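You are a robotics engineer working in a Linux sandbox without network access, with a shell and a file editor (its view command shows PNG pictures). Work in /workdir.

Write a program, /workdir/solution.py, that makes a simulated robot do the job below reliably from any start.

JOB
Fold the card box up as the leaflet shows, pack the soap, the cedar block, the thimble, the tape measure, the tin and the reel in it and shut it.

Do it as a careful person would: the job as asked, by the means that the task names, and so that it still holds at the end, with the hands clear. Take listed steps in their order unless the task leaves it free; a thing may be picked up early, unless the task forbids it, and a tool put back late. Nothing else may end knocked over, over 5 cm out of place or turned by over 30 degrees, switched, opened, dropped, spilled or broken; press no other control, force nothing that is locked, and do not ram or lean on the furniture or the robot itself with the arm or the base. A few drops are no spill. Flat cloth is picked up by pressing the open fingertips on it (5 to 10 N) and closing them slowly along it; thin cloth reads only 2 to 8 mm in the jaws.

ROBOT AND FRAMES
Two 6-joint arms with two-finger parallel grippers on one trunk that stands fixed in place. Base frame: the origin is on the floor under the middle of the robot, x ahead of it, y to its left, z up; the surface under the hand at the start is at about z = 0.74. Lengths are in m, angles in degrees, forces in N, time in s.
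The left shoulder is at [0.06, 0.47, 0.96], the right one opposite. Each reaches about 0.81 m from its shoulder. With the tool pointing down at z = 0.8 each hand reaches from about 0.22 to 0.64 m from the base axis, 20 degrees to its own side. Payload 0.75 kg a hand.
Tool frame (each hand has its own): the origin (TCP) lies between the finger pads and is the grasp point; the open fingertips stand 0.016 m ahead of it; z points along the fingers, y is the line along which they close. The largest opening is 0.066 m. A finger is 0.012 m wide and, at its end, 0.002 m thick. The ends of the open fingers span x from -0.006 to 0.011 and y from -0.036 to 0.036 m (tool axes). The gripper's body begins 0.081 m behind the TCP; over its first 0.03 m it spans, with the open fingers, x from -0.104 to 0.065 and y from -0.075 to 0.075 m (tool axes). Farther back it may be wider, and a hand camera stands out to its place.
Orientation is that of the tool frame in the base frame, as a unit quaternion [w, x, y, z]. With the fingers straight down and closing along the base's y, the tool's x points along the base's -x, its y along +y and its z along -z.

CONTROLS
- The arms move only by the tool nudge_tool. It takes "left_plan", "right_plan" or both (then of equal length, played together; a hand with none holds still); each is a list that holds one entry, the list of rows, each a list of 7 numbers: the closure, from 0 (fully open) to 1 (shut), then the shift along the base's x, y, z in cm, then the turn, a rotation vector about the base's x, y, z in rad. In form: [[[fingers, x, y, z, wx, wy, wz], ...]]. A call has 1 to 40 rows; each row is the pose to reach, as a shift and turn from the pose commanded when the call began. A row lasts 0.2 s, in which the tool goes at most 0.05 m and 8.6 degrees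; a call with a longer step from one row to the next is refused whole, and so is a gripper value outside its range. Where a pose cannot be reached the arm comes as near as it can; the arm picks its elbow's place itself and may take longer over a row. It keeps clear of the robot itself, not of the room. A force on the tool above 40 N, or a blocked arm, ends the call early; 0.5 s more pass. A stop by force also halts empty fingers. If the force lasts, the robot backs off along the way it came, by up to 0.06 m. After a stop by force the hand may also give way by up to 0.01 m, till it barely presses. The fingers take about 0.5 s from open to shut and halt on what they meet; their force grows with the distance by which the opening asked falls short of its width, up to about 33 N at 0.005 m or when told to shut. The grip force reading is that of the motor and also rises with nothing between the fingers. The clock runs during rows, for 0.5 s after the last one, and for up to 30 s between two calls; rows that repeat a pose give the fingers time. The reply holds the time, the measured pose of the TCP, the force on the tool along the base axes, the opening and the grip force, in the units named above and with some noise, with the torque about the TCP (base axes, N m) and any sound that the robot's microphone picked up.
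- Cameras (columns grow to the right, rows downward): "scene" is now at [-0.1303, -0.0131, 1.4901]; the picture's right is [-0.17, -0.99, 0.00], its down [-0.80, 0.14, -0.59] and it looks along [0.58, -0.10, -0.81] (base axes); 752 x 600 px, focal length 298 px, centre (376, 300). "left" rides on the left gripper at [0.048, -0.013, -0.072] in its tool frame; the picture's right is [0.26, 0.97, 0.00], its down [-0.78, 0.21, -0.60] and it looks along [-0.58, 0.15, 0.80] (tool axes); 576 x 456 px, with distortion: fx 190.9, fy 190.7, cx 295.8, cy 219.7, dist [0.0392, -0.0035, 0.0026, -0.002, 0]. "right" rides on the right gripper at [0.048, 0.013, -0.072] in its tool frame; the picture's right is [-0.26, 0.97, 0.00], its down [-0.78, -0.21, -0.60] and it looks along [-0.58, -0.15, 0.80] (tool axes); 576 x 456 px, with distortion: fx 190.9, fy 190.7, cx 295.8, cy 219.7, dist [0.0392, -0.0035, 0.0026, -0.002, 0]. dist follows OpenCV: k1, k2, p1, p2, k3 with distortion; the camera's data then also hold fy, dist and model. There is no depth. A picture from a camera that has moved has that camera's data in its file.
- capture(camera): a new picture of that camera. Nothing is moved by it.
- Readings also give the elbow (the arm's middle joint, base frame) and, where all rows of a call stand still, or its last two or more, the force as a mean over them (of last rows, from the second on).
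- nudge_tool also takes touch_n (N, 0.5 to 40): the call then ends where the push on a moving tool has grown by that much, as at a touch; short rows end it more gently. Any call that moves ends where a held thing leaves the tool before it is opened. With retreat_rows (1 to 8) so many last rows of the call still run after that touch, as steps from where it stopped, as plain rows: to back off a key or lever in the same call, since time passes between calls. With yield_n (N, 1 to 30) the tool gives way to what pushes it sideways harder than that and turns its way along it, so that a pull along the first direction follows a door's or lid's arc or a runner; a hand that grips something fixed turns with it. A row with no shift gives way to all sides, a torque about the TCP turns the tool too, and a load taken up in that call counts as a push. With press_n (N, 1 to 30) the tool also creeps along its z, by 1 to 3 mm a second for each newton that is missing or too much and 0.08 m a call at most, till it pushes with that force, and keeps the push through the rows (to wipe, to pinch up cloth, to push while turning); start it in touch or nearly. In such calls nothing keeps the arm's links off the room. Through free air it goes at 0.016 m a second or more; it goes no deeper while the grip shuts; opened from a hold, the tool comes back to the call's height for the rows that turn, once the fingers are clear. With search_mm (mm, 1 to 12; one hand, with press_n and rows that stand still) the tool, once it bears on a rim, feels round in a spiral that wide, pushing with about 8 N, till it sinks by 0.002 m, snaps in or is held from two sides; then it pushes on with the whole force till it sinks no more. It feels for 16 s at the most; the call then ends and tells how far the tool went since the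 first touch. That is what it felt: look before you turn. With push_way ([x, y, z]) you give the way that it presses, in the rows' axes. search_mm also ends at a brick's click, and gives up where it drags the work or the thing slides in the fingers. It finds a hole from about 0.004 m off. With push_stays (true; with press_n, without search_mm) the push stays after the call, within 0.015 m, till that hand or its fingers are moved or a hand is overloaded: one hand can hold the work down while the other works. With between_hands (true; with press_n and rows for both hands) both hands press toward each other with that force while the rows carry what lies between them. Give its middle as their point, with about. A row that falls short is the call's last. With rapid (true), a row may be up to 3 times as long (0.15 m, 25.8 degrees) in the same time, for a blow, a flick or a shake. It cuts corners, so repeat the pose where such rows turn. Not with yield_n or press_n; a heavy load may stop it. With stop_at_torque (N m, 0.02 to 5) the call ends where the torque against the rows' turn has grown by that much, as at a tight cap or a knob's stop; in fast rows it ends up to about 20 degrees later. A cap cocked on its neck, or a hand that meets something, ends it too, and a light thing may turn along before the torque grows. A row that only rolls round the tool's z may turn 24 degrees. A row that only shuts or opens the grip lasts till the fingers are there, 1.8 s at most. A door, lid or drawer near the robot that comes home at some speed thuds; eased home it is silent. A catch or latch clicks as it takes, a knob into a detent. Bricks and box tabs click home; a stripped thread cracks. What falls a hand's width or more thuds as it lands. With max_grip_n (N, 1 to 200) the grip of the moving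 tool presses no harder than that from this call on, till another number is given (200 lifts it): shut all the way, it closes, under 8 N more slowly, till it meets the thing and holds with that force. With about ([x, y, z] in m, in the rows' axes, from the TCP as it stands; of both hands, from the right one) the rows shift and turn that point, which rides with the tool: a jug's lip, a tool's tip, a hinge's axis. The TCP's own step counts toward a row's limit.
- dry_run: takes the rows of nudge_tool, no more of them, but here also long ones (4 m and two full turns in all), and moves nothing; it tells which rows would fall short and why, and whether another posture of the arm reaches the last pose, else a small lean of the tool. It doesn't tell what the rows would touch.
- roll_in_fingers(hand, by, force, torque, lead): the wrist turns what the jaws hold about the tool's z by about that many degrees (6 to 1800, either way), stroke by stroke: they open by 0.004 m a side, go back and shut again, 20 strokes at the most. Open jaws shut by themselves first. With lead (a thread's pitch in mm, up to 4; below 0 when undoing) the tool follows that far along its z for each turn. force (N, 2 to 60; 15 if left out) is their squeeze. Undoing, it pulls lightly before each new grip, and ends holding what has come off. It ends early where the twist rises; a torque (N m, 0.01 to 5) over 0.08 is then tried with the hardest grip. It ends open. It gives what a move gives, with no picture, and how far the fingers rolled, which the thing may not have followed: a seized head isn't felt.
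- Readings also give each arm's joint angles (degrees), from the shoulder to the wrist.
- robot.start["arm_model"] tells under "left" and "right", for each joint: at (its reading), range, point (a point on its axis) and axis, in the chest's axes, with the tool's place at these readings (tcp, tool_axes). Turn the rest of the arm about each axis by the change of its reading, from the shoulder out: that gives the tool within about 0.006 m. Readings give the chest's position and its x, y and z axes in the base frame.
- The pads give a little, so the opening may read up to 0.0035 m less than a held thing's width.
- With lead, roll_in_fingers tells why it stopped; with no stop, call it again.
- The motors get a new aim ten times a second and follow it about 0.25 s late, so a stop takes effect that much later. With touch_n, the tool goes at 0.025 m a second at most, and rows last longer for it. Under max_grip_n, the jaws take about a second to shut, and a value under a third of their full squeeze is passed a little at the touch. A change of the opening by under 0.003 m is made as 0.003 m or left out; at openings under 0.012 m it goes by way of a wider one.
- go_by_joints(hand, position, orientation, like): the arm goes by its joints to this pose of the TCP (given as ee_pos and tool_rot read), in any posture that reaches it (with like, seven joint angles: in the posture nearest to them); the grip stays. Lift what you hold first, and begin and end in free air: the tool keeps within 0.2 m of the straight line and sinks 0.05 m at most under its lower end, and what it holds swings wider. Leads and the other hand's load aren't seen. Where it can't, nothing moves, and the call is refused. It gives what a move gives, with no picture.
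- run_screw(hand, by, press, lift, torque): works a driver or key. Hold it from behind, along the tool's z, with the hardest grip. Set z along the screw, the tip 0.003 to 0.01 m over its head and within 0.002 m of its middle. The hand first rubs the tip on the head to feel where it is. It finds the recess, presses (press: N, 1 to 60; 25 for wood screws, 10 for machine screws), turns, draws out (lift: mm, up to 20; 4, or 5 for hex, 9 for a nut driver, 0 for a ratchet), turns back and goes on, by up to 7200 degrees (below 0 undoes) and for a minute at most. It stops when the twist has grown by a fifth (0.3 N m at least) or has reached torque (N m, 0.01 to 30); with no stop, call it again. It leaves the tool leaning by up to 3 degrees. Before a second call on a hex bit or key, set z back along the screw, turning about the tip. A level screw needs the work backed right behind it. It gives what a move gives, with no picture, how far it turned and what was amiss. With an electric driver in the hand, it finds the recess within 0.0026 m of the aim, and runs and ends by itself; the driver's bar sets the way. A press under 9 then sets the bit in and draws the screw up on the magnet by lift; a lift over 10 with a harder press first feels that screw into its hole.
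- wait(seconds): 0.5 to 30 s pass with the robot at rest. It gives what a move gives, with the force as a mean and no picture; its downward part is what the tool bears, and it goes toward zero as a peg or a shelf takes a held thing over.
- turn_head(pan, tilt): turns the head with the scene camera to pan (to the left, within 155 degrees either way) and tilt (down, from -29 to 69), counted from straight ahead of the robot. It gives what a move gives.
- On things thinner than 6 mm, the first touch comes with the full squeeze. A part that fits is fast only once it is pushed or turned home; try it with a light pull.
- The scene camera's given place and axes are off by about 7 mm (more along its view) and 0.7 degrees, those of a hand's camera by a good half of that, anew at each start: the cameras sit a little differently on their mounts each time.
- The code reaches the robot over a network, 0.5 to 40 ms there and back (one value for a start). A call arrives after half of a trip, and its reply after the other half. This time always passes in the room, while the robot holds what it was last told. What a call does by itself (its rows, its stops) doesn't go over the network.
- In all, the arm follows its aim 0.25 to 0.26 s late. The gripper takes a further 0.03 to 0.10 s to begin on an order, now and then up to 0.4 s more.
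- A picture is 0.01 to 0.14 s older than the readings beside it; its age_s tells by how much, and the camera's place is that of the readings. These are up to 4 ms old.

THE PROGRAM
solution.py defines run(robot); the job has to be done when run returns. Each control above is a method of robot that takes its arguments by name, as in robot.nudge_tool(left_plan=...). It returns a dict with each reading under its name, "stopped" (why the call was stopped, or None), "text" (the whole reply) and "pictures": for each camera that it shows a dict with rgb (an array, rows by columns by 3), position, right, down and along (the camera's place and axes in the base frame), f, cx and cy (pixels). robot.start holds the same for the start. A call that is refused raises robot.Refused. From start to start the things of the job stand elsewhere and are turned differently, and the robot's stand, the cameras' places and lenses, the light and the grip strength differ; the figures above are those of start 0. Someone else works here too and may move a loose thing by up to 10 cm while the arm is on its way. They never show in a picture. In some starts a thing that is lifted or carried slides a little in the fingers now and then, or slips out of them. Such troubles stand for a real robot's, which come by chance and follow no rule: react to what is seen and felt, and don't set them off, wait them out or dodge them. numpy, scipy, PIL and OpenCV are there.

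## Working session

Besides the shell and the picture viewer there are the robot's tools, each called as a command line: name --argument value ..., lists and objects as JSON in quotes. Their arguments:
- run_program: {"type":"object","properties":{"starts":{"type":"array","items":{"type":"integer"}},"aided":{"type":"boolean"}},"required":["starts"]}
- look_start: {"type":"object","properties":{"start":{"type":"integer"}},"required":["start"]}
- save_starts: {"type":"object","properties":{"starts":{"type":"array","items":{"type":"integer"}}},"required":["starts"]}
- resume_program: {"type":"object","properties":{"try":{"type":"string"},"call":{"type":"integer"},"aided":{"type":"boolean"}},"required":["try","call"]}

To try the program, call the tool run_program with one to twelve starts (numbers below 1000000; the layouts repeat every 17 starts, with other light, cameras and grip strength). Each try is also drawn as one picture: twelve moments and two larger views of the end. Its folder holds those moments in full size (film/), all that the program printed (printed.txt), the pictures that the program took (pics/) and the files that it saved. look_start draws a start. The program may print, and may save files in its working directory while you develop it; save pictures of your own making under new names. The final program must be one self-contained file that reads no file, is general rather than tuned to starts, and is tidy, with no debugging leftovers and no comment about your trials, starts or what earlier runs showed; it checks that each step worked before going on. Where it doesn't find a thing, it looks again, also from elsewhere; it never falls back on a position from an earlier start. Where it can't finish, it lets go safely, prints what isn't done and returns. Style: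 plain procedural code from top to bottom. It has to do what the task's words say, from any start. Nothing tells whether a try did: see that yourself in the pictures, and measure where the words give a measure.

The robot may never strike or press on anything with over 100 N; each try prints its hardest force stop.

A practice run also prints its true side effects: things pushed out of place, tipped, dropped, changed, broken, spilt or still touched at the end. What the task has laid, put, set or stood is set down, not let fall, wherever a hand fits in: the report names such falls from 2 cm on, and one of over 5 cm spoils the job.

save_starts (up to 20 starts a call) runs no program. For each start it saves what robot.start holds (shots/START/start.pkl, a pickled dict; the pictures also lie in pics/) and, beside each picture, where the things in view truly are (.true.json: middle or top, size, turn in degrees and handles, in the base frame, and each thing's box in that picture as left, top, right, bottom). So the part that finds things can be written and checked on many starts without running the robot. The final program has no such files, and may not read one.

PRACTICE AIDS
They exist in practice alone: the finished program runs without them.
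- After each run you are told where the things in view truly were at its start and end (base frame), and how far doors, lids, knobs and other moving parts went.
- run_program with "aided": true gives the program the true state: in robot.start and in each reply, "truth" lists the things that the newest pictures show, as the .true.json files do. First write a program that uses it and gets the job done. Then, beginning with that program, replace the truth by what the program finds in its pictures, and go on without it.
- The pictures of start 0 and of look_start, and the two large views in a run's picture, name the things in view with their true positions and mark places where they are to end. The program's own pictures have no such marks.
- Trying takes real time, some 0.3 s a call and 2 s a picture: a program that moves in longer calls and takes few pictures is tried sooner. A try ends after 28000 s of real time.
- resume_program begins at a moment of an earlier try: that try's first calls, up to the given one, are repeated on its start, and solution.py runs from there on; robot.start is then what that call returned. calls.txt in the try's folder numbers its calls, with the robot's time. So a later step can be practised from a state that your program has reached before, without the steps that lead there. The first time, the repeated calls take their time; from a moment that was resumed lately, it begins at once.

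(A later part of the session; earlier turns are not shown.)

run_program --starts '[200,201,202,203,204,205,206,207,208,209,210,211]'

```text
start 200: the program ran to its end; ended at 1196 s after 712 calls; force stops 0; side effects: none; picture: runs/104_start200/film.png
truly, at the start (base frame, m): card box middle [0.447, 0.075, 0.741], turned 166.0 degrees; soap middle [0.505, 0.413, 0.75], turned 101.0 degrees; card box inside top [0.446, 0.073, 0.743], turned 166.0 degrees; cedar block middle [0.357, -0.328, 0.749], turned -131.0 degrees; thimble middle [0.526, -0.262, 0.751], turned -92.0 degrees; tape measure middle [0.698, -0.305, 0.748], turned 48.0 degrees; tin middle [0.289, 0.393, 0.749], turned 140.0 degrees; reel middle [0.643, 0.093, 0.752], turned 53.0 degrees; card box right front ear middle [0.356, 0.208, 0.741], turned to -0.0 degrees (shut 90.0, open 0.0); card box right lid wing middle [0.289, -0.102, 0.741], turned to 0.0 degrees (shut 90.0, open 0.0); card box lid middle [0.397, -0.125, 0.741], turned to 0.0 degrees (shut 90.0, open 0.0); card box right side middle [0.33, 0.104, 0.741], turned to 0.0 degrees (shut 90.0, open 0.0); card box right back ear middle [0.304, 0.002, 0.741], turned to 0.0 degrees (shut 90.0, open 0.0); card box back wall middle [0.421, -0.028, 0.741], turned to -0.0 degrees (shut 90.0, open 0.0); card box front wall middle [0.472, 0.177, 0.741], turned to -0.0 degrees (shut 90.0, open 0.0); card box wall top middle [0.479, 0.204, 0.741], turned to -0.0 degrees (shut 90.0, open 0.0)
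truly, at the end (base frame, m): card box middle [0.39, 0.01, 0.741], turned -180.0 degrees; drum head middle [0.368, -0.755, 0.749], turned -90.0 degrees; drum shell middle [0.565, -0.72, 0.802], turned -90.0 degrees
truly, parts that move: card box right front ear turns from 90 (shut) to 0 (open) degrees: -0 at the start, -0 to 146.1 on the way, 90 at the end; card box right lid wing turns from 90 (shut) to 0 (open) degrees: 0 at the start, 0 to 163.3 on the way, 92.7 at the end; card box lid turns from 90 (shut) to 0 (open) degrees: 0 at the start, -0.4 to 94.9 on the way, 94.9 at the end; card box right side turns from 90 (shut) to 0 (open) degrees: 0 at the start, 0 to 133.1 on the way, 90.1 at the end; card box right back ear turns from 90 (shut) to 0 (open) degrees: 0 at the start, 0 to 145.1 on the way, 89.6 at the end; card box back wall turns from 90 (shut) to 0 (open) degrees: -0 at the start, -1.3 to 90.5 on the way, 87.6 at the end; card box front wall turns from 90 (shut) to 0 (open) degrees: -0 at the start, -0 to 91.4 on the way, 89.5 at the end; card box wall top turns from 90 (shut) to 0 (open) degrees: -0 at the start, -0 to 98.5 on the way, 79.9 at the end
The box is folded, packed and shut.

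start 201: the program ran to its end; ended at 1208 s after 712 calls; force stops 0; side effects: none; picture: runs/104_start201/film.png
truly, at the start (base frame, m): card box middle [0.381, 0.02, 0.741], turned -167.0 degrees; soap middle [0.444, 0.382, 0.75], turned -126.0 degrees; card box inside top [0.381, 0.019, 0.743], turned -167.0 degrees; cedar block middle [0.314, -0.427, 0.749], turned 46.0 degrees; thimble middle [0.347, -0.339, 0.751], turned -49.0 degrees; tape measure middle [0.453, -0.45, 0.748], turned -145.0 degrees; tin middle [0.594, 0.351, 0.749], turned -44.0 degrees; reel middle [0.377, 0.327, 0.752], turned -73.0 degrees; card box right back ear middle [0.288, -0.11, 0.741], turned to 0.0 degrees (shut 90.0, open 0.0); card box back wall middle [0.405, -0.083, 0.741], turned to -0.0 degrees (shut 90.0, open 0.0); card box right lid wing middle [0.321, -0.209, 0.741], turned to 0.0 degrees (shut 90.0, open 0.0); card box lid middle [0.428, -0.18, 0.741], turned to 0.0 degrees (shut 90.0, open 0.0); card box right side middle [0.263, -0.007, 0.741], turned to 0.0 degrees (shut 90.0, open 0.0); card box right front ear middle [0.239, 0.097, 0.741], turned to -0.0 degrees (shut 90.0, open 0.0); card box front wall middle [0.356, 0.123, 0.741], turned to -0.0 degrees (shut 90.0, open 0.0); card box wall top middle [0.35, 0.15, 0.741], turned to -0.0 degrees (shut 90.0, open 0.0)
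truly, at the end (base frame, m): card box middle [0.4, 0.006, 0.741], turned 180.0 degrees
truly, parts that move: card box right back ear turns from 90 (shut) to 0 (open) degrees: 0 at the start, 0 to 143 on the way, 89.6 at the end; card box back wall turns from 90 (shut) to 0 (open) degrees: -0 at the start, -1.3 to 90.5 on the way, 87.6 at the end; card box right lid wing turns from 90 (shut) to 0 (open) degrees: 0 at the start, 0 to 165.6 on the way, 96.7 at the end; card box lid turns from 90 (shut) to 0 (open) degrees: 0 at the start, -0.4 to 94.9 on the way, 94.9 at the end; card box right side turns from 90 (shut) to 0 (open) degrees: 0 at the start, 0 to 133.9 on the way, 89.9 at the end; card box right front ear turns from 90 (shut) to 0 (open) degrees: -0 at the start, -0 to 148.9 on the way, 89.9 at the end; card box front wall turns from 90 (shut) to 0 (open) degrees: -0 at the start, -0 to 91.5 on the way, 89.5 at the end; card box wall top turns from 90 (shut) to 0 (open) degrees: -0 at the start, -1.4 to 98.4 on the way, 81.4 at the end
The box is folded, packed and shut.

start 202: the program ran to its end; ended at 1225 s after 730 calls; force stops 0; side effects: none; picture: runs/104_start202/film.png
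truly, at the start (base frame, m): card box middle [0.405, -0.031, 0.741], turned 161.0 degrees; soap middle [0.339, 0.282, 0.75], turned -91.0 degrees; card box inside top [0.404, -0.033, 0.743], turned 161.0 degrees; cedar block middle [0.546, -0.341, 0.749], turned -70.0 degrees; thimble middle [0.468, -0.432, 0.751], turned 143.0 degrees; tape measure middle [0.311, -0.449, 0.748], turned 180.0 degrees; tin middle [0.462, 0.408, 0.749], turned -74.0 degrees; reel middle [0.525, 0.25, 0.752], turned -176.0 degrees; card box right front ear middle [0.327, 0.11, 0.741], turned to -0.0 degrees (shut 90.0, open 0.0); card box lid middle [0.336, -0.226, 0.741], turned to 0.0 degrees (shut 90.0, open 0.0); card box back wall middle [0.37, -0.131, 0.741], turned to -0.0 degrees (shut 90.0, open 0.0); card box front wall middle [0.44, 0.068, 0.741], turned to -0.0 degrees (shut 90.0, open 0.0); card box right side middle [0.291, 0.009, 0.741], turned to 0.0 degrees (shut 90.0, open 0.0); card box wall top middle [0.449, 0.094, 0.741], turned to -0.0 degrees (shut 90.0, open 0.0); card box left lid wing middle [0.439, -0.266, 0.741], turned to 0.0 degrees (shut 90.0, open 0.0); card box inner wall middle [0.458, 0.119, 0.741], turned to 0.0 degrees (shut 90.0, open 0.0)
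truly, at the end (base frame, m): card box middle [0.404, 0.007, 0.741], turned -180.0 degrees
truly, parts that move: card box right front ear turns from 90 (shut) to 0 (open) degrees: -0 at the start, -0 to 144.1 on the way, 89.6 at the end; card box lid turns from 90 (shut) to 0 (open) degrees: 0 at the start, -0.4 to 94.4 on the way, 94.4 at the end; card box back wall turns from 90 (shut) to 0 (open) degrees: -0 at the start, -0.1 to 90.5 on the way, 87.5 at the end; card box front wall turns from 90 (shut) to 0 (open) degrees: -0 at the start, -0.1 to 91.4 on the way, 89.4 at the end; card box right side turns from 90 (shut) to 0 (open) degrees: 0 at the start, 0 to 130.8 on the way, 89.7 at the end; card box wall top turns from 90 (shut) to 0 (open) degrees: -0 at the start, -0 to 97 on the way, 83.2 at the end; card box left lid wing turns from 90 (shut) to 0 (open) degrees: 0 at the start, 0 to 165.4 on the way, 96.7 at the end; card box inner wall turns from 90 (shut) to 0 (open) degrees: 0 at the start, -1.9 to 106.8 on the way, 95.9 at the end
clear table: the reel is not in the fingers
The box is folded, packed and shut.

start 203: the program ran to its end; ended at 1300 s after 817 calls; force stops 0; side effects: none; picture: runs/104_start203/film.png
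truly, at the start (base frame, m): card box middle [0.414, 0.1, 0.741], turned 179.0 degrees; soap middle [0.236, 0.25, 0.75], turned -123.0 degrees; card box inside top [0.414, 0.098, 0.743], turned 179.0 degrees; cedar block middle [0.334, -0.379, 0.749], turned -173.0 degrees; thimble middle [0.465, -0.279, 0.751], turned 3.0 degrees; tape measure middle [0.486, -0.341, 0.748], turned 81.0 degrees; tin middle [0.564, 0.285, 0.749], turned 51.0 degrees; reel middle [0.307, 0.433, 0.752], turned -10.0 degrees; card box inner wall middle [0.417, 0.26, 0.741], turned to 0.0 degrees (shut 90.0, open 0.0); card box wall top middle [0.417, 0.233, 0.741], turned to -0.0 degrees (shut 90.0, open 0.0); card box front wall middle [0.416, 0.205, 0.741], turned to -0.0 degrees (shut 90.0, open 0.0); card box right lid wing middle [0.3, -0.108, 0.741], turned to 0.0 degrees (shut 90.0, open 0.0); card box right front ear middle [0.296, 0.209, 0.741], turned to -0.0 degrees (shut 90.0, open 0.0); card box left front ear middle [0.537, 0.205, 0.741], turned to -0.0 degrees (shut 90.0, open 0.0); card box lid middle [0.41, -0.107, 0.741], turned to 0.0 degrees (shut 90.0, open 0.0); card box lid flap middle [0.408, -0.203, 0.741], turned to 0.0 degrees (shut 90.0, open 0.0)
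truly, at the end (base frame, m): card box middle [0.403, 0.001, 0.741], turned -179.0 degrees; drum shell middle [0.515, -0.77, 0.802], turned -90.0 degrees; drum head middle [0.318, -0.805, 0.749], turned -90.0 degrees
truly, parts that move: card box inner wall turns from 90 (shut) to 0 (open) degrees: 0 at the start, -2.1 to 109.7 on the way, 96.9 at the end; card box wall top turns from 90 (shut) to 0 (open) degrees: -0 at the start, -0 to 96.8 on the way, 82.2 at the end; card box front wall turns from 90 (shut) to 0 (open) degrees: -0 at the start, -0 to 91.5 on the way, 89.5 at the end; card box right lid wing turns from 90 (shut) to 0 (open) degrees: 0 at the start, 0 to 166.8 on the way, 99.9 at the end; card box right front ear turns from 90 (shut) to 0 (open) degrees: -0 at the start, -0 to 146.9 on the way, 89.6 at the end; card box left front ear turns from 90 (shut) to 0 (open) degrees: -0 at the start, -1.4 to 148.9 on the way, 89.6 at the end; card box lid turns from 90 (shut) to 0 (open) degrees: 0 at the start, -0.6 to 94.8 on the way, 94.8 at the end; card box lid flap turns from 90 (shut) to 0 (open) degrees: 0 at the start, -27.2 to 104.4 on the way, 85 at the end
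clear table: stopped in row 6 (right hand): the held thing left the tool; the commanded pose is now the measured one
squeeze wing far wing: go_by_joints refused: it found no way there; nothing moved
pack soap: stopped in row 5 (left hand): the held thing left the tool; the commanded pose is now the measured one
The box is folded, packed and shut.

start 204: the program ran to its end; ended at 1235 s after 762 calls; force stops 0; side effects: none; picture: runs/104_start204/film.png
truly, at the start (base frame, m): card box middle [0.425, 0.047, 0.741], turned 144.0 degrees; soap middle [0.531, 0.334, 0.75], turned 32.0 degrees; card box inside top [0.424, 0.046, 0.743], turned 144.0 degrees; cedar block middle [0.473, -0.372, 0.749], turned -135.0 degrees; thimble middle [0.721, -0.424, 0.751], turned 57.0 degrees; tape measure middle [0.518, -0.258, 0.748], turned 41.0 degrees; tin middle [0.446, 0.262, 0.749], turned 106.0 degrees; reel middle [0.571, 0.256, 0.752], turned 67.0 degrees; card box left lid wing middle [0.39, -0.187, 0.741], turned to 0.0 degrees (shut 90.0, open 0.0); card box right front ear middle [0.392, 0.205, 0.741], turned to -0.0 degrees (shut 90.0, open 0.0); card box lid middle [0.303, -0.119, 0.741], turned to -0.0 degrees (shut 90.0, open 0.0); card box right side middle [0.328, 0.118, 0.741], turned to 0.0 degrees (shut 90.0, open 0.0); card box left back ear middle [0.46, -0.109, 0.741], turned to 0.0 degrees (shut 90.0, open 0.0); card box lid flap middle [0.246, -0.197, 0.741], turned to -0.0 degrees (shut 90.0, open 0.0); card box front wall middle [0.488, 0.132, 0.741], turned to -0.0 degrees (shut 90.0, open 0.0); card box wall top middle [0.504, 0.154, 0.741], turned to -0.0 degrees (shut 90.0, open 0.0)
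truly, at the end (base frame, m): card box middle [0.404, 0.013, 0.741], turned -180.0 degrees
truly, parts that move: card box left lid wing turns from 90 (shut) to 0 (open) degrees: 0 at the start, 0 to 164.7 on the way, 95.6 at the end; card box right front ear turns from 90 (shut) to 0 (open) degrees: -0 at the start, -0 to 145.8 on the way, 89.8 at the end; card box lid turns from 90 (shut) to 0 (open) degrees: -0 at the start, -0.4 to 94.9 on the way, 94.9 at the end; card box right side turns from 90 (shut) to 0 (open) degrees: 0 at the start, 0 to 133.6 on the way, 90.2 at the end; card box left back ear turns from 90 (shut) to 0 (open) degrees: 0 at the start, -2 to 145.2 on the way, 91.2 at the end; card box lid flap turns from 90 (shut) to 0 (open) degrees: -0 at the start, -27.1 to 104 on the way, 84.8 at the end; card box front wall turns from 90 (shut) to 0 (open) degrees: -0 at the start, -0 to 91.4 on the way, 89.5 at the end; card box wall top turns from 90 (shut) to 0 (open) degrees: -0 at the start, -0 to 97.7 on the way, 81.1 at the end
The box is folded, packed and shut.

start 205: the program ran to its end; ended at 1252 s after 740 calls; force stops 0; side effects: none; picture: runs/104_start205/film.png
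truly, at the start (base frame, m): card box middle [0.418, -0.011, 0.741], turned -164.0 degrees; soap middle [0.49, 0.216, 0.75], turned 140.0 degrees; card box inside top [0.418, -0.013, 0.743], turned -164.0 degrees; cedar block middle [0.421, -0.495, 0.749], turned 135.0 degrees; thimble middle [0.299, -0.313, 0.751], turned -119.0 degrees; tape measure middle [0.541, -0.481, 0.748], turned 35.0 degrees; tin middle [0.646, 0.115, 0.749], turned 18.0 degrees; reel middle [0.335, 0.228, 0.752], turned 76.0 degrees; card box right lid wing middle [0.368, -0.243, 0.741], turned to 0.0 degrees (shut 90.0, open 0.0); card box right back ear middle [0.33, -0.145, 0.741], turned to 0.0 degrees (shut 90.0, open 0.0); card box front wall middle [0.389, 0.091, 0.741], turned to -0.0 degrees (shut 90.0, open 0.0); card box wall top middle [0.381, 0.117, 0.741], turned to -0.0 degrees (shut 90.0, open 0.0); card box inner wall middle [0.374, 0.143, 0.741], turned to 0.0 degrees (shut 90.0, open 0.0); card box right front ear middle [0.272, 0.059, 0.741], turned to -0.0 degrees (shut 90.0, open 0.0); card box lid middle [0.474, -0.21, 0.741], turned to 0.0 degrees (shut 90.0, open 0.0); card box back wall middle [0.447, -0.113, 0.741], turned to -0.0 degrees (shut 90.0, open 0.0)
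truly, at the end (base frame, m): card box middle [0.405, -0.002, 0.741], turned -179.0 degrees
truly, parts that move: card box right lid wing turns from 90 (shut) to 0 (open) degrees: 0 at the start, 0 to 167 on the way, 98.1 at the end; card box right back ear turns from 90 (shut) to 0 (open) degrees: 0 at the start, -0.6 to 146.3 on the way, 89.5 at the end; card box front wall turns from 90 (shut) to 0 (open) degrees: -0 at the start, -0 to 91.4 on the way, 89.5 at the end; card box wall top turns from 90 (shut) to 0 (open) degrees: -0 at the start, -0 to 98.6 on the way, 82.2 at the end; card box inner wall turns from 90 (shut) to 0 (open) degrees: 0 at the start, -2.5 to 108.4 on the way, 96.9 at the end; card box right front ear turns from 90 (shut) to 0 (open) degrees: -0 at the start, -0.6 to 145.8 on the way, 89.6 at the end; card box lid turns from 90 (shut) to 0 (open) degrees: 0 at the start, -1 to 94.9 on the way, 94.9 at the end; card box back wall turns from 90 (shut) to 0 (open) degrees: -0 at the start, -0.4 to 90.5 on the way, 87.6 at the end
fold side far: the box has moved
The box is folded, packed and shut.

start 206: the program ran to its end; ended at 1224 s after 729 calls; force stops 0; side effects: none; picture: runs/104_start206/film.png
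truly, at the start (base frame, m): card box middle [0.41, -0.001, 0.741], turned -163.0 degrees; soap middle [0.307, 0.279, 0.75], turned -64.0 degrees; card box inside top [0.411, -0.003, 0.743], turned -163.0 degrees; cedar block middle [0.543, -0.468, 0.749], turned 172.0 degrees; thimble middle [0.636, -0.098, 0.751], turned 155.0 degrees; tape measure middle [0.342, -0.439, 0.748], turned 154.0 degrees; tin middle [0.418, 0.293, 0.749], turned 53.0 degrees; reel middle [0.483, 0.298, 0.752], turned 108.0 degrees; card box front wall middle [0.379, 0.1, 0.741], turned to -0.0 degrees (shut 90.0, open 0.0); card box wall top middle [0.371, 0.126, 0.741], turned to -0.0 degrees (shut 90.0, open 0.0); card box inner wall middle [0.363, 0.152, 0.741], turned to 0.0 degrees (shut 90.0, open 0.0); card box right front ear middle [0.263, 0.066, 0.741], turned to -0.0 degrees (shut 90.0, open 0.0); card box right lid wing middle [0.367, -0.234, 0.741], turned to 0.0 degrees (shut 90.0, open 0.0); card box right back ear middle [0.326, -0.137, 0.741], turned to 0.0 degrees (shut 90.0, open 0.0); card box right side middle [0.295, -0.037, 0.741], turned to 0.0 degrees (shut 90.0, open 0.0); card box left front ear middle [0.494, 0.137, 0.741], turned to -0.0 degrees (shut 90.0, open 0.0)
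truly, at the end (base frame, m): card box middle [0.402, -0.004, 0.741], turned -180.0 degrees
truly, parts that move: card box front wall turns from 90 (shut) to 0 (open) degrees: -0 at the start, -0 to 91.5 on the way, 89.5 at the end; card box wall top turns from 90 (shut) to 0 (open) degrees: -0 at the start, -0 to 97.6 on the way, 82.1 at the end; card box inner wall turns from 90 (shut) to 0 (open) degrees: 0 at the start, -1.3 to 117.7 on the way, 96.9 at the end; card box right front ear turns from 90 (shut) to 0 (open) degrees: -0 at the start, -0.2 to 146.8 on the way, 89.6 at the end; card box right lid wing turns from 90 (shut) to 0 (open) degrees: 0 at the start, 0 to 172 on the way, 97.1 at the end; card box right back ear turns from 90 (shut) to 0 (open) degrees: 0 at the start, 0 to 145.9 on the way, 90 at the end; card box right side turns from 90 (shut) to 0 (open) degrees: 0 at the start, 0 to 131.4 on the way, 89.6 at the end; card box left front ear turns from 90 (shut) to 0 (open) degrees: -0 at the start, -2.4 to 147.2 on the way, 89.6 at the end
The box is folded, packed and shut.

start 207: the program ran to its end; ended at 1279 s after 782 calls; force stops 0; side effects: none; picture: runs/104_start207/film.png
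truly, at the start (base frame, m): card box middle [0.461, 0.038, 0.741], turned 170.0 degrees; soap middle [0.327, 0.25, 0.75], turned 178.0 degrees; card box inside top [0.461, 0.036, 0.743], turned 170.0 degrees; cedar block middle [0.466, -0.359, 0.749], turned 149.0 degrees; thimble middle [0.665, -0.249, 0.751], turned 0.0 degrees; tape measure middle [0.3, -0.329, 0.748], turned 110.0 degrees; tin middle [0.578, 0.314, 0.749], turned -100.0 degrees; reel middle [0.5, 0.265, 0.752], turned -121.0 degrees; card box right front ear middle [0.36, 0.164, 0.741], turned to -0.0 degrees (shut 90.0, open 0.0); card box right lid wing middle [0.317, -0.15, 0.741], turned to 0.0 degrees (shut 90.0, open 0.0); card box right side middle [0.342, 0.058, 0.741], turned to 0.0 degrees (shut 90.0, open 0.0); card box right back ear middle [0.325, -0.045, 0.741], turned to 0.0 degrees (shut 90.0, open 0.0); card box lid middle [0.426, -0.165, 0.741], turned to 0.0 degrees (shut 90.0, open 0.0); card box back wall middle [0.443, -0.066, 0.741], turned to -0.0 degrees (shut 90.0, open 0.0); card box front wall middle [0.479, 0.142, 0.741], turned to -0.0 degrees (shut 90.0, open 0.0); card box wall top middle [0.484, 0.169, 0.741], turned to -0.0 degrees (shut 90.0, open 0.0)
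truly, at the end (base frame, m): card box middle [0.405, 0.004, 0.741], turned -180.0 degrees
truly, parts that move: card box right front ear turns from 90 (shut) to 0 (open) degrees: -0 at the start, -0 to 146.2 on the way, 89.9 at the end; card box right lid wing turns from 90 (shut) to 0 (open) degrees: 0 at the start, 0 to 162.5 on the way, 94.1 at the end; card box right side turns from 90 (shut) to 0 (open) degrees: 0 at the start, 0 to 131.2 on the way, 90.2 at the end; card box right back ear turns from 90 (shut) to 0 (open) degrees: 0 at the start, -0.5 to 146.8 on the way, 89.6 at the end; card box lid turns from 90 (shut) to 0 (open) degrees: 0 at the start, -1.5 to 94.9 on the way, 94.9 at the end; card box back wall turns from 90 (shut) to 0 (open) degrees: -0 at the start, -1.1 to 90.5 on the way, 87.6 at the end; card box front wall turns from 90 (shut) to 0 (open) degrees: -0 at the start, -0 to 91.4 on the way, 89.4 at the end; card box wall top turns from 90 (shut) to 0 (open) degrees: -0 at the start, -0 to 98.7 on the way, 85.6 at the end
The box is folded, packed and shut.

start 208: the program ran to its end; ended at 1374 s after 843 calls; force stops 0; side effects: none; picture: runs/104_start208/film.png
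truly, at the start (base frame, m): card box middle [0.477, 0.011, 0.741], turned 175.0 degrees; soap middle [0.321, 0.267, 0.75], turned -178.0 degrees; card box inside top [0.477, 0.01, 0.743], turned 175.0 degrees; cedar block middle [0.607, -0.363, 0.749], turned 130.0 degrees; thimble middle [0.281, -0.293, 0.751], turned -144.0 degrees; tape measure middle [0.32, -0.374, 0.748], turned -85.0 degrees; tin middle [0.627, 0.255, 0.749], turned -8.0 degrees; reel middle [0.524, 0.27, 0.752], turned 6.0 degrees; card box right lid wing middle [0.35, -0.188, 0.741], turned to 0.0 degrees (shut 90.0, open 0.0); card box lid middle [0.461, -0.194, 0.741], turned to 0.0 degrees (shut 90.0, open 0.0); card box right back ear middle [0.349, -0.084, 0.741], turned to 0.0 degrees (shut 90.0, open 0.0); card box back wall middle [0.469, -0.094, 0.741], turned to -0.0 degrees (shut 90.0, open 0.0); card box lid flap middle [0.453, -0.29, 0.741], turned to 0.0 degrees (shut 90.0, open 0.0); card box right front ear middle [0.366, 0.128, 0.741], turned to -0.0 degrees (shut 90.0, open 0.0); card box right side middle [0.357, 0.021, 0.741], turned to 0.0 degrees (shut 90.0, open 0.0); card box left lid wing middle [0.571, -0.206, 0.741], turned to 0.0 degrees (shut 90.0, open 0.0)
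truly, at the end (base frame, m): card box middle [0.394, 0.01, 0.741], turned -180.0 degrees
truly, parts that move: card box right lid wing turns from 90 (shut) to 0 (open) degrees: 0 at the start, -0.2 to 165.5 on the way, 96.8 at the end; card box lid turns from 90 (shut) to 0 (open) degrees: 0 at the start, -0.6 to 94.9 on the way, 94.9 at the end; card box right back ear turns from 90 (shut) to 0 (open) degrees: 0 at the start, 0 to 146.3 on the way, 90.8 at the end; card box back wall turns from 90 (shut) to 0 (open) degrees: -0 at the start, -0.2 to 90.5 on the way, 87.6 at the end; card box lid flap turns from 90 (shut) to 0 (open) degrees: 0 at the start, -32.3 to 109.3 on the way, 84.8 at the end; card box right front ear turns from 90 (shut) to 0 (open) degrees: -0 at the start, -0 to 145.5 on the way, 89.8 at the end; card box right side turns from 90 (shut) to 0 (open) degrees: 0 at the start, 0 to 130.6 on the way, 89.7 at the end; card box left lid wing turns from 90 (shut) to 0 (open) degrees: 0 at the start, 0 to 167 on the way, 98.1 at the end
clear table: stopped in row 1 (left hand): the held thing left the tool; the commanded pose is now the measured one
pack cedar block: stopped in row 15 (right hand): the held thing left the tool; the commanded pose is now the measured one
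The box is folded, packed and shut.

start 209: the program ran to its end; ended at 1258 s after 779 calls; force stops 0; side effects: none; picture: runs/104_start209/film.png
truly, at the start (base frame, m): card box middle [0.337, -0.077, 0.741], turned -148.0 degrees; soap middle [0.504, 0.238, 0.75], turned 72.0 degrees; card box inside top [0.338, -0.079, 0.743], turned -148.0 degrees; cedar block middle [0.27, -0.311, 0.749], turned 85.0 degrees; thimble middle [0.369, -0.464, 0.751], turned -84.0 degrees; tape measure middle [0.601, -0.384, 0.748], turned -54.0 degrees; tin middle [0.519, 0.334, 0.749], turned 92.0 degrees; reel middle [0.249, 0.339, 0.752], turned 11.0 degrees; card box left front ear middle [0.382, 0.078, 0.741], turned to -0.0 degrees (shut 90.0, open 0.0); card box inner wall middle [0.252, 0.058, 0.741], turned to 0.0 degrees (shut 90.0, open 0.0); card box wall top middle [0.267, 0.036, 0.741], turned to -0.0 degrees (shut 90.0, open 0.0); card box front wall middle [0.281, 0.012, 0.741], turned to -0.0 degrees (shut 90.0, open 0.0); card box back wall middle [0.393, -0.167, 0.741], turned to -0.0 degrees (shut 90.0, open 0.0); card box right back ear middle [0.291, -0.23, 0.741], turned to 0.0 degrees (shut 90.0, open 0.0); card box lid middle [0.447, -0.252, 0.741], turned to 0.0 degrees (shut 90.0, open 0.0); card box right lid wing middle [0.355, -0.313, 0.741], turned to 0.0 degrees (shut 90.0, open 0.0)
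truly, at the end (base frame, m): card box middle [0.407, 0.009, 0.741], turned 180.0 degrees
truly, parts that move: card box left front ear turns from 90 (shut) to 0 (open) degrees: -0 at the start, -1 to 147.1 on the way, 89.6 at the end; card box inner wall turns from 90 (shut) to 0 (open) degrees: 0 at the start, -1.7 to 107.2 on the way, 95 at the end; card box wall top turns from 90 (shut) to 0 (open) degrees: -0 at the start, -0 to 98.1 on the way, 84.1 at the end; card box front wall turns from 90 (shut) to 0 (open) degrees: -0 at the start, -0 to 91.4 on the way, 89.4 at the end; card box back wall turns from 90 (shut) to 0 (open) degrees: -0 at the start, -0.7 to 90.5 on the way, 87.5 at the end; card box right back ear turns from 90 (shut) to 0 (open) degrees: 0 at the start, 0 to 142.2 on the way, 90 at the end; card box lid turns from 90 (shut) to 0 (open) degrees: 0 at the start, -0.9 to 94.5 on the way, 94.5 at the end; card box right lid wing turns from 90 (shut) to 0 (open) degrees: 0 at the start, 0 to 159.9 on the way, 95.7 at the end
fold side far: the box has moved
The box is folded, packed and shut.

start 210: the program ran to its end; ended at 1246 s after 769 calls; force stops 0; side effects: none; picture: runs/104_start210/film.png
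truly, at the start (base frame, m): card box middle [0.452, -0.073, 0.741], turned 12.0 degrees; soap middle [0.428, 0.318, 0.75], turned 37.0 degrees; card box inside top [0.452, -0.071, 0.743], turned 12.0 degrees; cedar block middle [0.617, -0.493, 0.749], turned -94.0 degrees; thimble middle [0.487, -0.321, 0.751], turned 158.0 degrees; tape measure middle [0.703, -0.363, 0.748], turned 53.0 degrees; tin middle [0.392, 0.415, 0.749], turned 146.0 degrees; reel middle [0.343, 0.308, 0.752], turned -77.0 degrees; card box left front ear middle [0.356, -0.203, 0.741], turned to -0.0 degrees (shut 90.0, open 0.0); card box left lid wing middle [0.301, 0.109, 0.741], turned to 0.0 degrees (shut 90.0, open 0.0); card box front wall middle [0.473, -0.177, 0.741], turned to -0.0 degrees (shut 90.0, open 0.0); card box wall top middle [0.479, -0.204, 0.741], turned to -0.0 degrees (shut 90.0, open 0.0); card box left side middle [0.334, -0.098, 0.741], turned to 0.0 degrees (shut 90.0, open 0.0); card box lid middle [0.41, 0.129, 0.741], turned to 0.0 degrees (shut 90.0, open 0.0); card box inner wall middle [0.484, -0.23, 0.741], turned to 0.0 degrees (shut 90.0, open 0.0); card box left back ear middle [0.313, 0.005, 0.741], turned to 0.0 degrees (shut 90.0, open 0.0)
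truly, at the end (base frame, m): card box middle [0.408, -0.001, 0.741], turned -1.0 degrees
truly, parts that move: card box left front ear turns from 90 (shut) to 0 (open) degrees: -0 at the start, -0 to 143.1 on the way, 90 at the end; card box left lid wing turns from 90 (shut) to 0 (open) degrees: 0 at the start, -0.4 to 165.6 on the way, 96.8 at the end; card box front wall turns from 90 (shut) to 0 (open) degrees: -0 at the start, -0 to 91.4 on the way, 89.4 at the end; card box wall top turns from 90 (shut) to 0 (open) degrees: -0 at the start, -1.8 to 98.2 on the way, 89.3 at the end; card box left side turns from 90 (shut) to 0 (open) degrees: 0 at the start, 0 to 131.6 on the way, 89.7 at the end; card box lid turns from 90 (shut) to 0 (open) degrees: 0 at the start, -0.4 to 94.9 on the way, 94.9 at the end; card box inner wall turns from 90 (shut) to 0 (open) degrees: 0 at the start, 0 to 109.1 on the way, 89.9 at the end; card box left back ear turns from 90 (shut) to 0 (open) degrees: 0 at the start, 0 to 146.3 on the way, 90 at the end
fold side far: the box has moved
The box is folded, packed and shut.

start 211: the program ran to its end; ended at 1273 s after 741 calls; force stops 0; side effects: none; picture: runs/104_start211/film.png
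truly, at the start (base frame, m): card box middle [0.451, 0.01, 0.741], turned -174.0 degrees; soap middle [0.57, 0.316, 0.75], turned -145.0 degrees; card box inside top [0.451, 0.009, 0.743], turned -174.0 degrees; cedar block middle [0.404, -0.362, 0.749], turned -159.0 degrees; thimble middle [0.612, -0.432, 0.751], turned -69.0 degrees; tape measure middle [0.283, -0.286, 0.748], turned -47.0 degrees; tin middle [0.456, 0.268, 0.749], turned 136.0 degrees; reel middle [0.378, 0.354, 0.752], turned -112.0 degrees; card box right front ear middle [0.32, 0.104, 0.741], turned to -0.0 degrees (shut 90.0, open 0.0); card box right back ear middle [0.343, -0.107, 0.741], turned to 0.0 degrees (shut 90.0, open 0.0); card box wall top middle [0.437, 0.143, 0.741], turned to -0.0 degrees (shut 90.0, open 0.0); card box front wall middle [0.44, 0.116, 0.741], turned to -0.0 degrees (shut 90.0, open 0.0); card box inner wall middle [0.434, 0.17, 0.741], turned to 0.0 degrees (shut 90.0, open 0.0); card box right side middle [0.331, -0.003, 0.741], turned to 0.0 degrees (shut 90.0, open 0.0); card box right lid wing middle [0.364, -0.21, 0.741], turned to 0.0 degrees (shut 90.0, open 0.0); card box back wall middle [0.463, -0.095, 0.741], turned to -0.0 degrees (shut 90.0, open 0.0)
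truly, at the end (base frame, m): card box middle [0.398, 0.0, 0.741], turned -179.0 degrees
truly, parts that move: card box right front ear turns from 90 (shut) to 0 (open) degrees: -0 at the start, -0 to 149.8 on the way, 89.6 at the end; card box right back ear turns from 90 (shut) to 0 (open) degrees: 0 at the start, 0 to 141.5 on the way, 89.5 at the end; card box wall top turns from 90 (shut) to 0 (open) degrees: -0 at the start, -0 to 97.6 on the way, 81.8 at the end; card box front wall turns from 90 (shut) to 0 (open) degrees: -0 at the start, -0 to 91.5 on the way, 89.5 at the end; card box inner wall turns from 90 (shut) to 0 (open) degrees: 0 at the start, -1.7 to 108.3 on the way, 97.3 at the end; card box right side turns from 90 (shut) to 0 (open) degrees: 0 at the start, 0 to 133 on the way, 89.7 at the end; card box right lid wing turns from 90 (shut) to 0 (open) degrees: 0 at the start, 0 to 172 on the way, 97 at the end; card box back wall turns from 90 (shut) to 0 (open) degrees: -0 at the start, -1.7 to 90.5 on the way, 87.6 at the end
pack soap: stopped in row 10 (left hand): the held thing left the tool; the commanded pose is now the measured one
The box is folded, packed and shut.
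```

```bash
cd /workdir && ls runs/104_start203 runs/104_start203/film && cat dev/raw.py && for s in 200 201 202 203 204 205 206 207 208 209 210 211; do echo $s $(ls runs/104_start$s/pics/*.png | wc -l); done
```

```text
runs/104_start203:
calls.txt
film
film.png
pics
printed.txt
solution.py

runs/104_start203/film:
00_0s.png
01_166s.png
02_384s.png
03_550s.png
04_685s.png
05_830s.png
06_908s.png
07_1001s.png
08_1042s.png
09_1139s.png
10_1208s.png
11_1300s.png
# raw.py COLS SCALE run:n,n : raw logged pictures
import sys,glob,pickle,cv2,numpy as np
ims=[]; s=float(sys.argv[2])
for a in sys.argv[3:]:
    run,n=a.split(':'); d=sorted(glob.glob(f'/workdir/runs/{run}*'))[0]
    for k in n.split(','):
        e=pickle.load(open(f'{d}/dv/{int(k):04d}.pkl','rb')); im=e['pic']['rgb'][:,:,::-1].copy()
        if e['cam']=='scene': im=cv2.resize(im[190:418,232:520],(576,456),interpolation=cv2.INTER_CUBIC)
        im=cv2.resize(im,(int(576*s),int(456*s)),interpolation=cv2.INTER_AREA)
        cv2.putText(im,'%d %s'%(e['n'],e['cam']),(5,20),0,.6,(255,255,0),2); ims.append(im)
c=int(sys.argv[1])
while len(ims)%c: ims.append(0*ims[0])
cv2.imwrite('/workdir/dev/v.png',np.vstack([np.hstack(ims[i:i+c]) for i in range(0,len(ims),c)]))
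200 170
201 168
202 173
203 182
204 175
205 182
206 174
207 173
208 199
209 186
210 182
211 172
```

View /workdir/runs/104_start203/film.png

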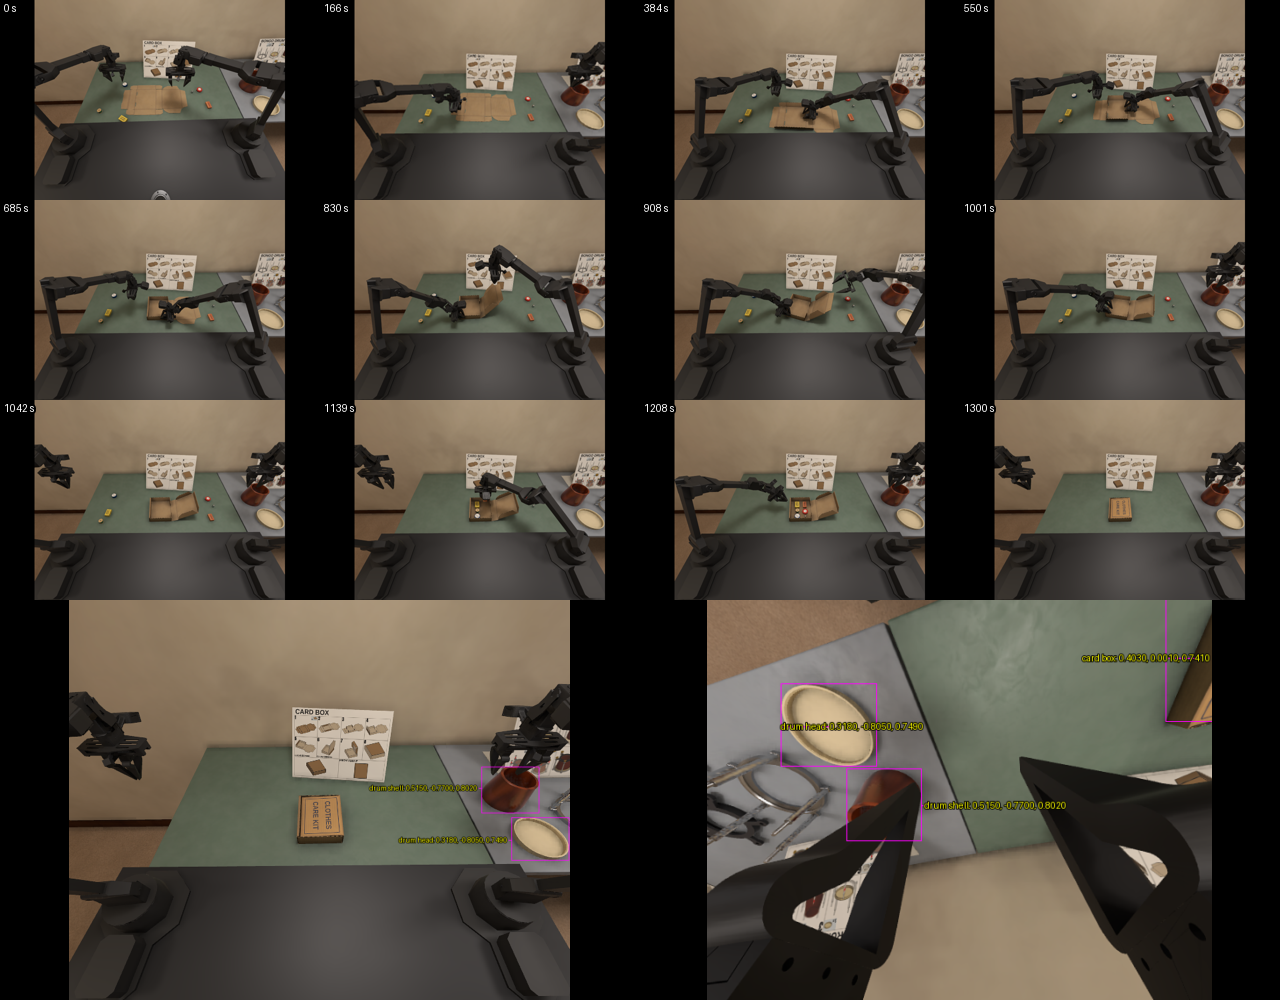

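```bash
cd /workdir && ls runs/104_start203/pics | tail -40 && tail -75 runs/104_start203/calls.txt | cut -c1-120
```

```text
755_right.json
755_right.png
761_scene.json
761_scene.png
762_right.json
762_right.png
770_right.json
770_right.png
778_scene.json
778_scene.png
779_right.json
779_right.png
787_right.json
787_right.png
792_scene.json
792_scene.png
793_right.json
793_right.png
805_scene.json
805_scene.png
806_left.json
806_left.png
809_scene.json
809_scene.png
810_left.json
810_left.png
817_scene.json
817_scene.png
818_right.json
818_right.png
827_scene.json
827_scene.png
828_left.json
828_left.png
829_right.json
829_right.png
852_scene.json
852_scene.png
853_left.json
853_left.png
742 1166.4 s nudge_tool
743 1167.1 s nudge_tool
744 1169.0 s nudge_tool
745 1170.2 s nudge_tool
746 1172.1 s nudge_tool
747 1173.8 s go_by_joints
748 1175.5 s nudge_tool
749 1175.5 s capture
750 1177.3 s nudge_tool
751 1178.5 s nudge_tool
752 1180.8 s nudge_tool
753 1187.5 s nudge_tool
754 1187.5 s capture
755 1187.6 s capture
756 1189.3 s nudge_tool
757 1190.1 s nudge_tool
758 1190.8 s nudge_tool
759 1191.5 s nudge_tool
760 1192.3 s nudge_tool
761 1194.2 s nudge_tool
762 1195.3 s nudge_tool
763 1197.2 s nudge_tool
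764 1199.2 s go_by_joints
765 1201.0 s go_by_joints
766 1203.3 s nudge_tool
767 1203.3 s capture
768 1203.3 s capture
769 1206.7 s go_by_joints
770 1208.4 s nudge_tool
771 1208.4 s capture
772 1208.4 s capture
773 1209.8 s nudge_tool
774 1210.5 s nudge_tool
775 1211.3 s nudge_tool
776 1214.3 s nudge_tool
777 1216.4 s go_by_joints
778 1217.3 s nudge_tool
779 1217.3 s capture
780 1217.4 s capture
781 1219.2 s nudge_tool
782 1219.9 s nudge_tool
783 1220.6 s nudge_tool
784 1221.4 s nudge_tool
785 1227.5 s nudge_tool
786 1231.3 s nudge_tool
787 1232.7 s nudge_tool
788 1234.8 s nudge_tool
789 1234.8 s capture
790 1234.8 s capture
791 1234.9 s capture
792 1239.6 s nudge_tool
793 1240.3 s nudge_tool
794 1241.0 s nudge_tool
795 1242.5 s nudge_tool
796 1245.3 s nudge_tool
797 1246.0 s nudge_tool
798 1246.7 s nudge_tool
799 1248.3 s nudge_tool
800 1249.0 s nudge_tool
801 1249.7 s nudge_tool
802 1250.5 s nudge_tool
803 1251.7 s nudge_tool
804 1253.8 s nudge_tool
805 1255.9 s nudge_tool
806 1257.4 s nudge_tool
807 1259.1 s go_by_joints
808 1284.6 s wait
809 1287.0 s nudge_tool
810 1287.9 s nudge_tool
811 1289.0 s nudge_tool
812 1291.9 s go_by_joints
813 1294.6 s nudge_tool
814 1294.6 s capture
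815 1294.7 s capture
816 1300.3 s go_by_joints
```

```bash
cd /workdir && cat > dev/ends.py <<'E'
# ends.py RUN : per start, the hand's look into the open box before the lid is lowered, and the last look at the shut box
import sys,glob,cv2,numpy as np
cells=[]
for d in sorted(glob.glob(f'/workdir/runs/{sys.argv[1]}_start*')):
    hands=[p for p in sorted(glob.glob(d+'/pics/*.png'),key=lambda p:int(p.split('/')[-1].split('_')[0])) if 'scene' not in p]
    scenes=[p for p in sorted(glob.glob(d+'/pics/*_scene.png'),key=lambda p:int(p.split('/')[-1].split('_')[0]))]
    a=cv2.imread(scenes[-4]); b=cv2.imread(scenes[-1]); c=cv2.imread(hands[-1])
    a=cv2.resize(a[245:355,300:460],(320,220),interpolation=cv2.INTER_CUBIC)
    b=cv2.resize(b[245:355,300:460],(320,220),interpolation=cv2.INTER_CUBIC)
    im=np.hstack([a,b]); cv2.putText(im,d.split('start')[-1],(5,20),0,.6,(255,255,0),2); cells.append(im)
while len(cells)%2: cells.append(0*cells[0])
cv2.imwrite('/workdir/dev/v.png',np.vstack([np.hstack(cells[i:i+2]) for i in range(0,len(cells),2)]))
E
python3 dev/ends.py 104
```

```text
(no output)
```

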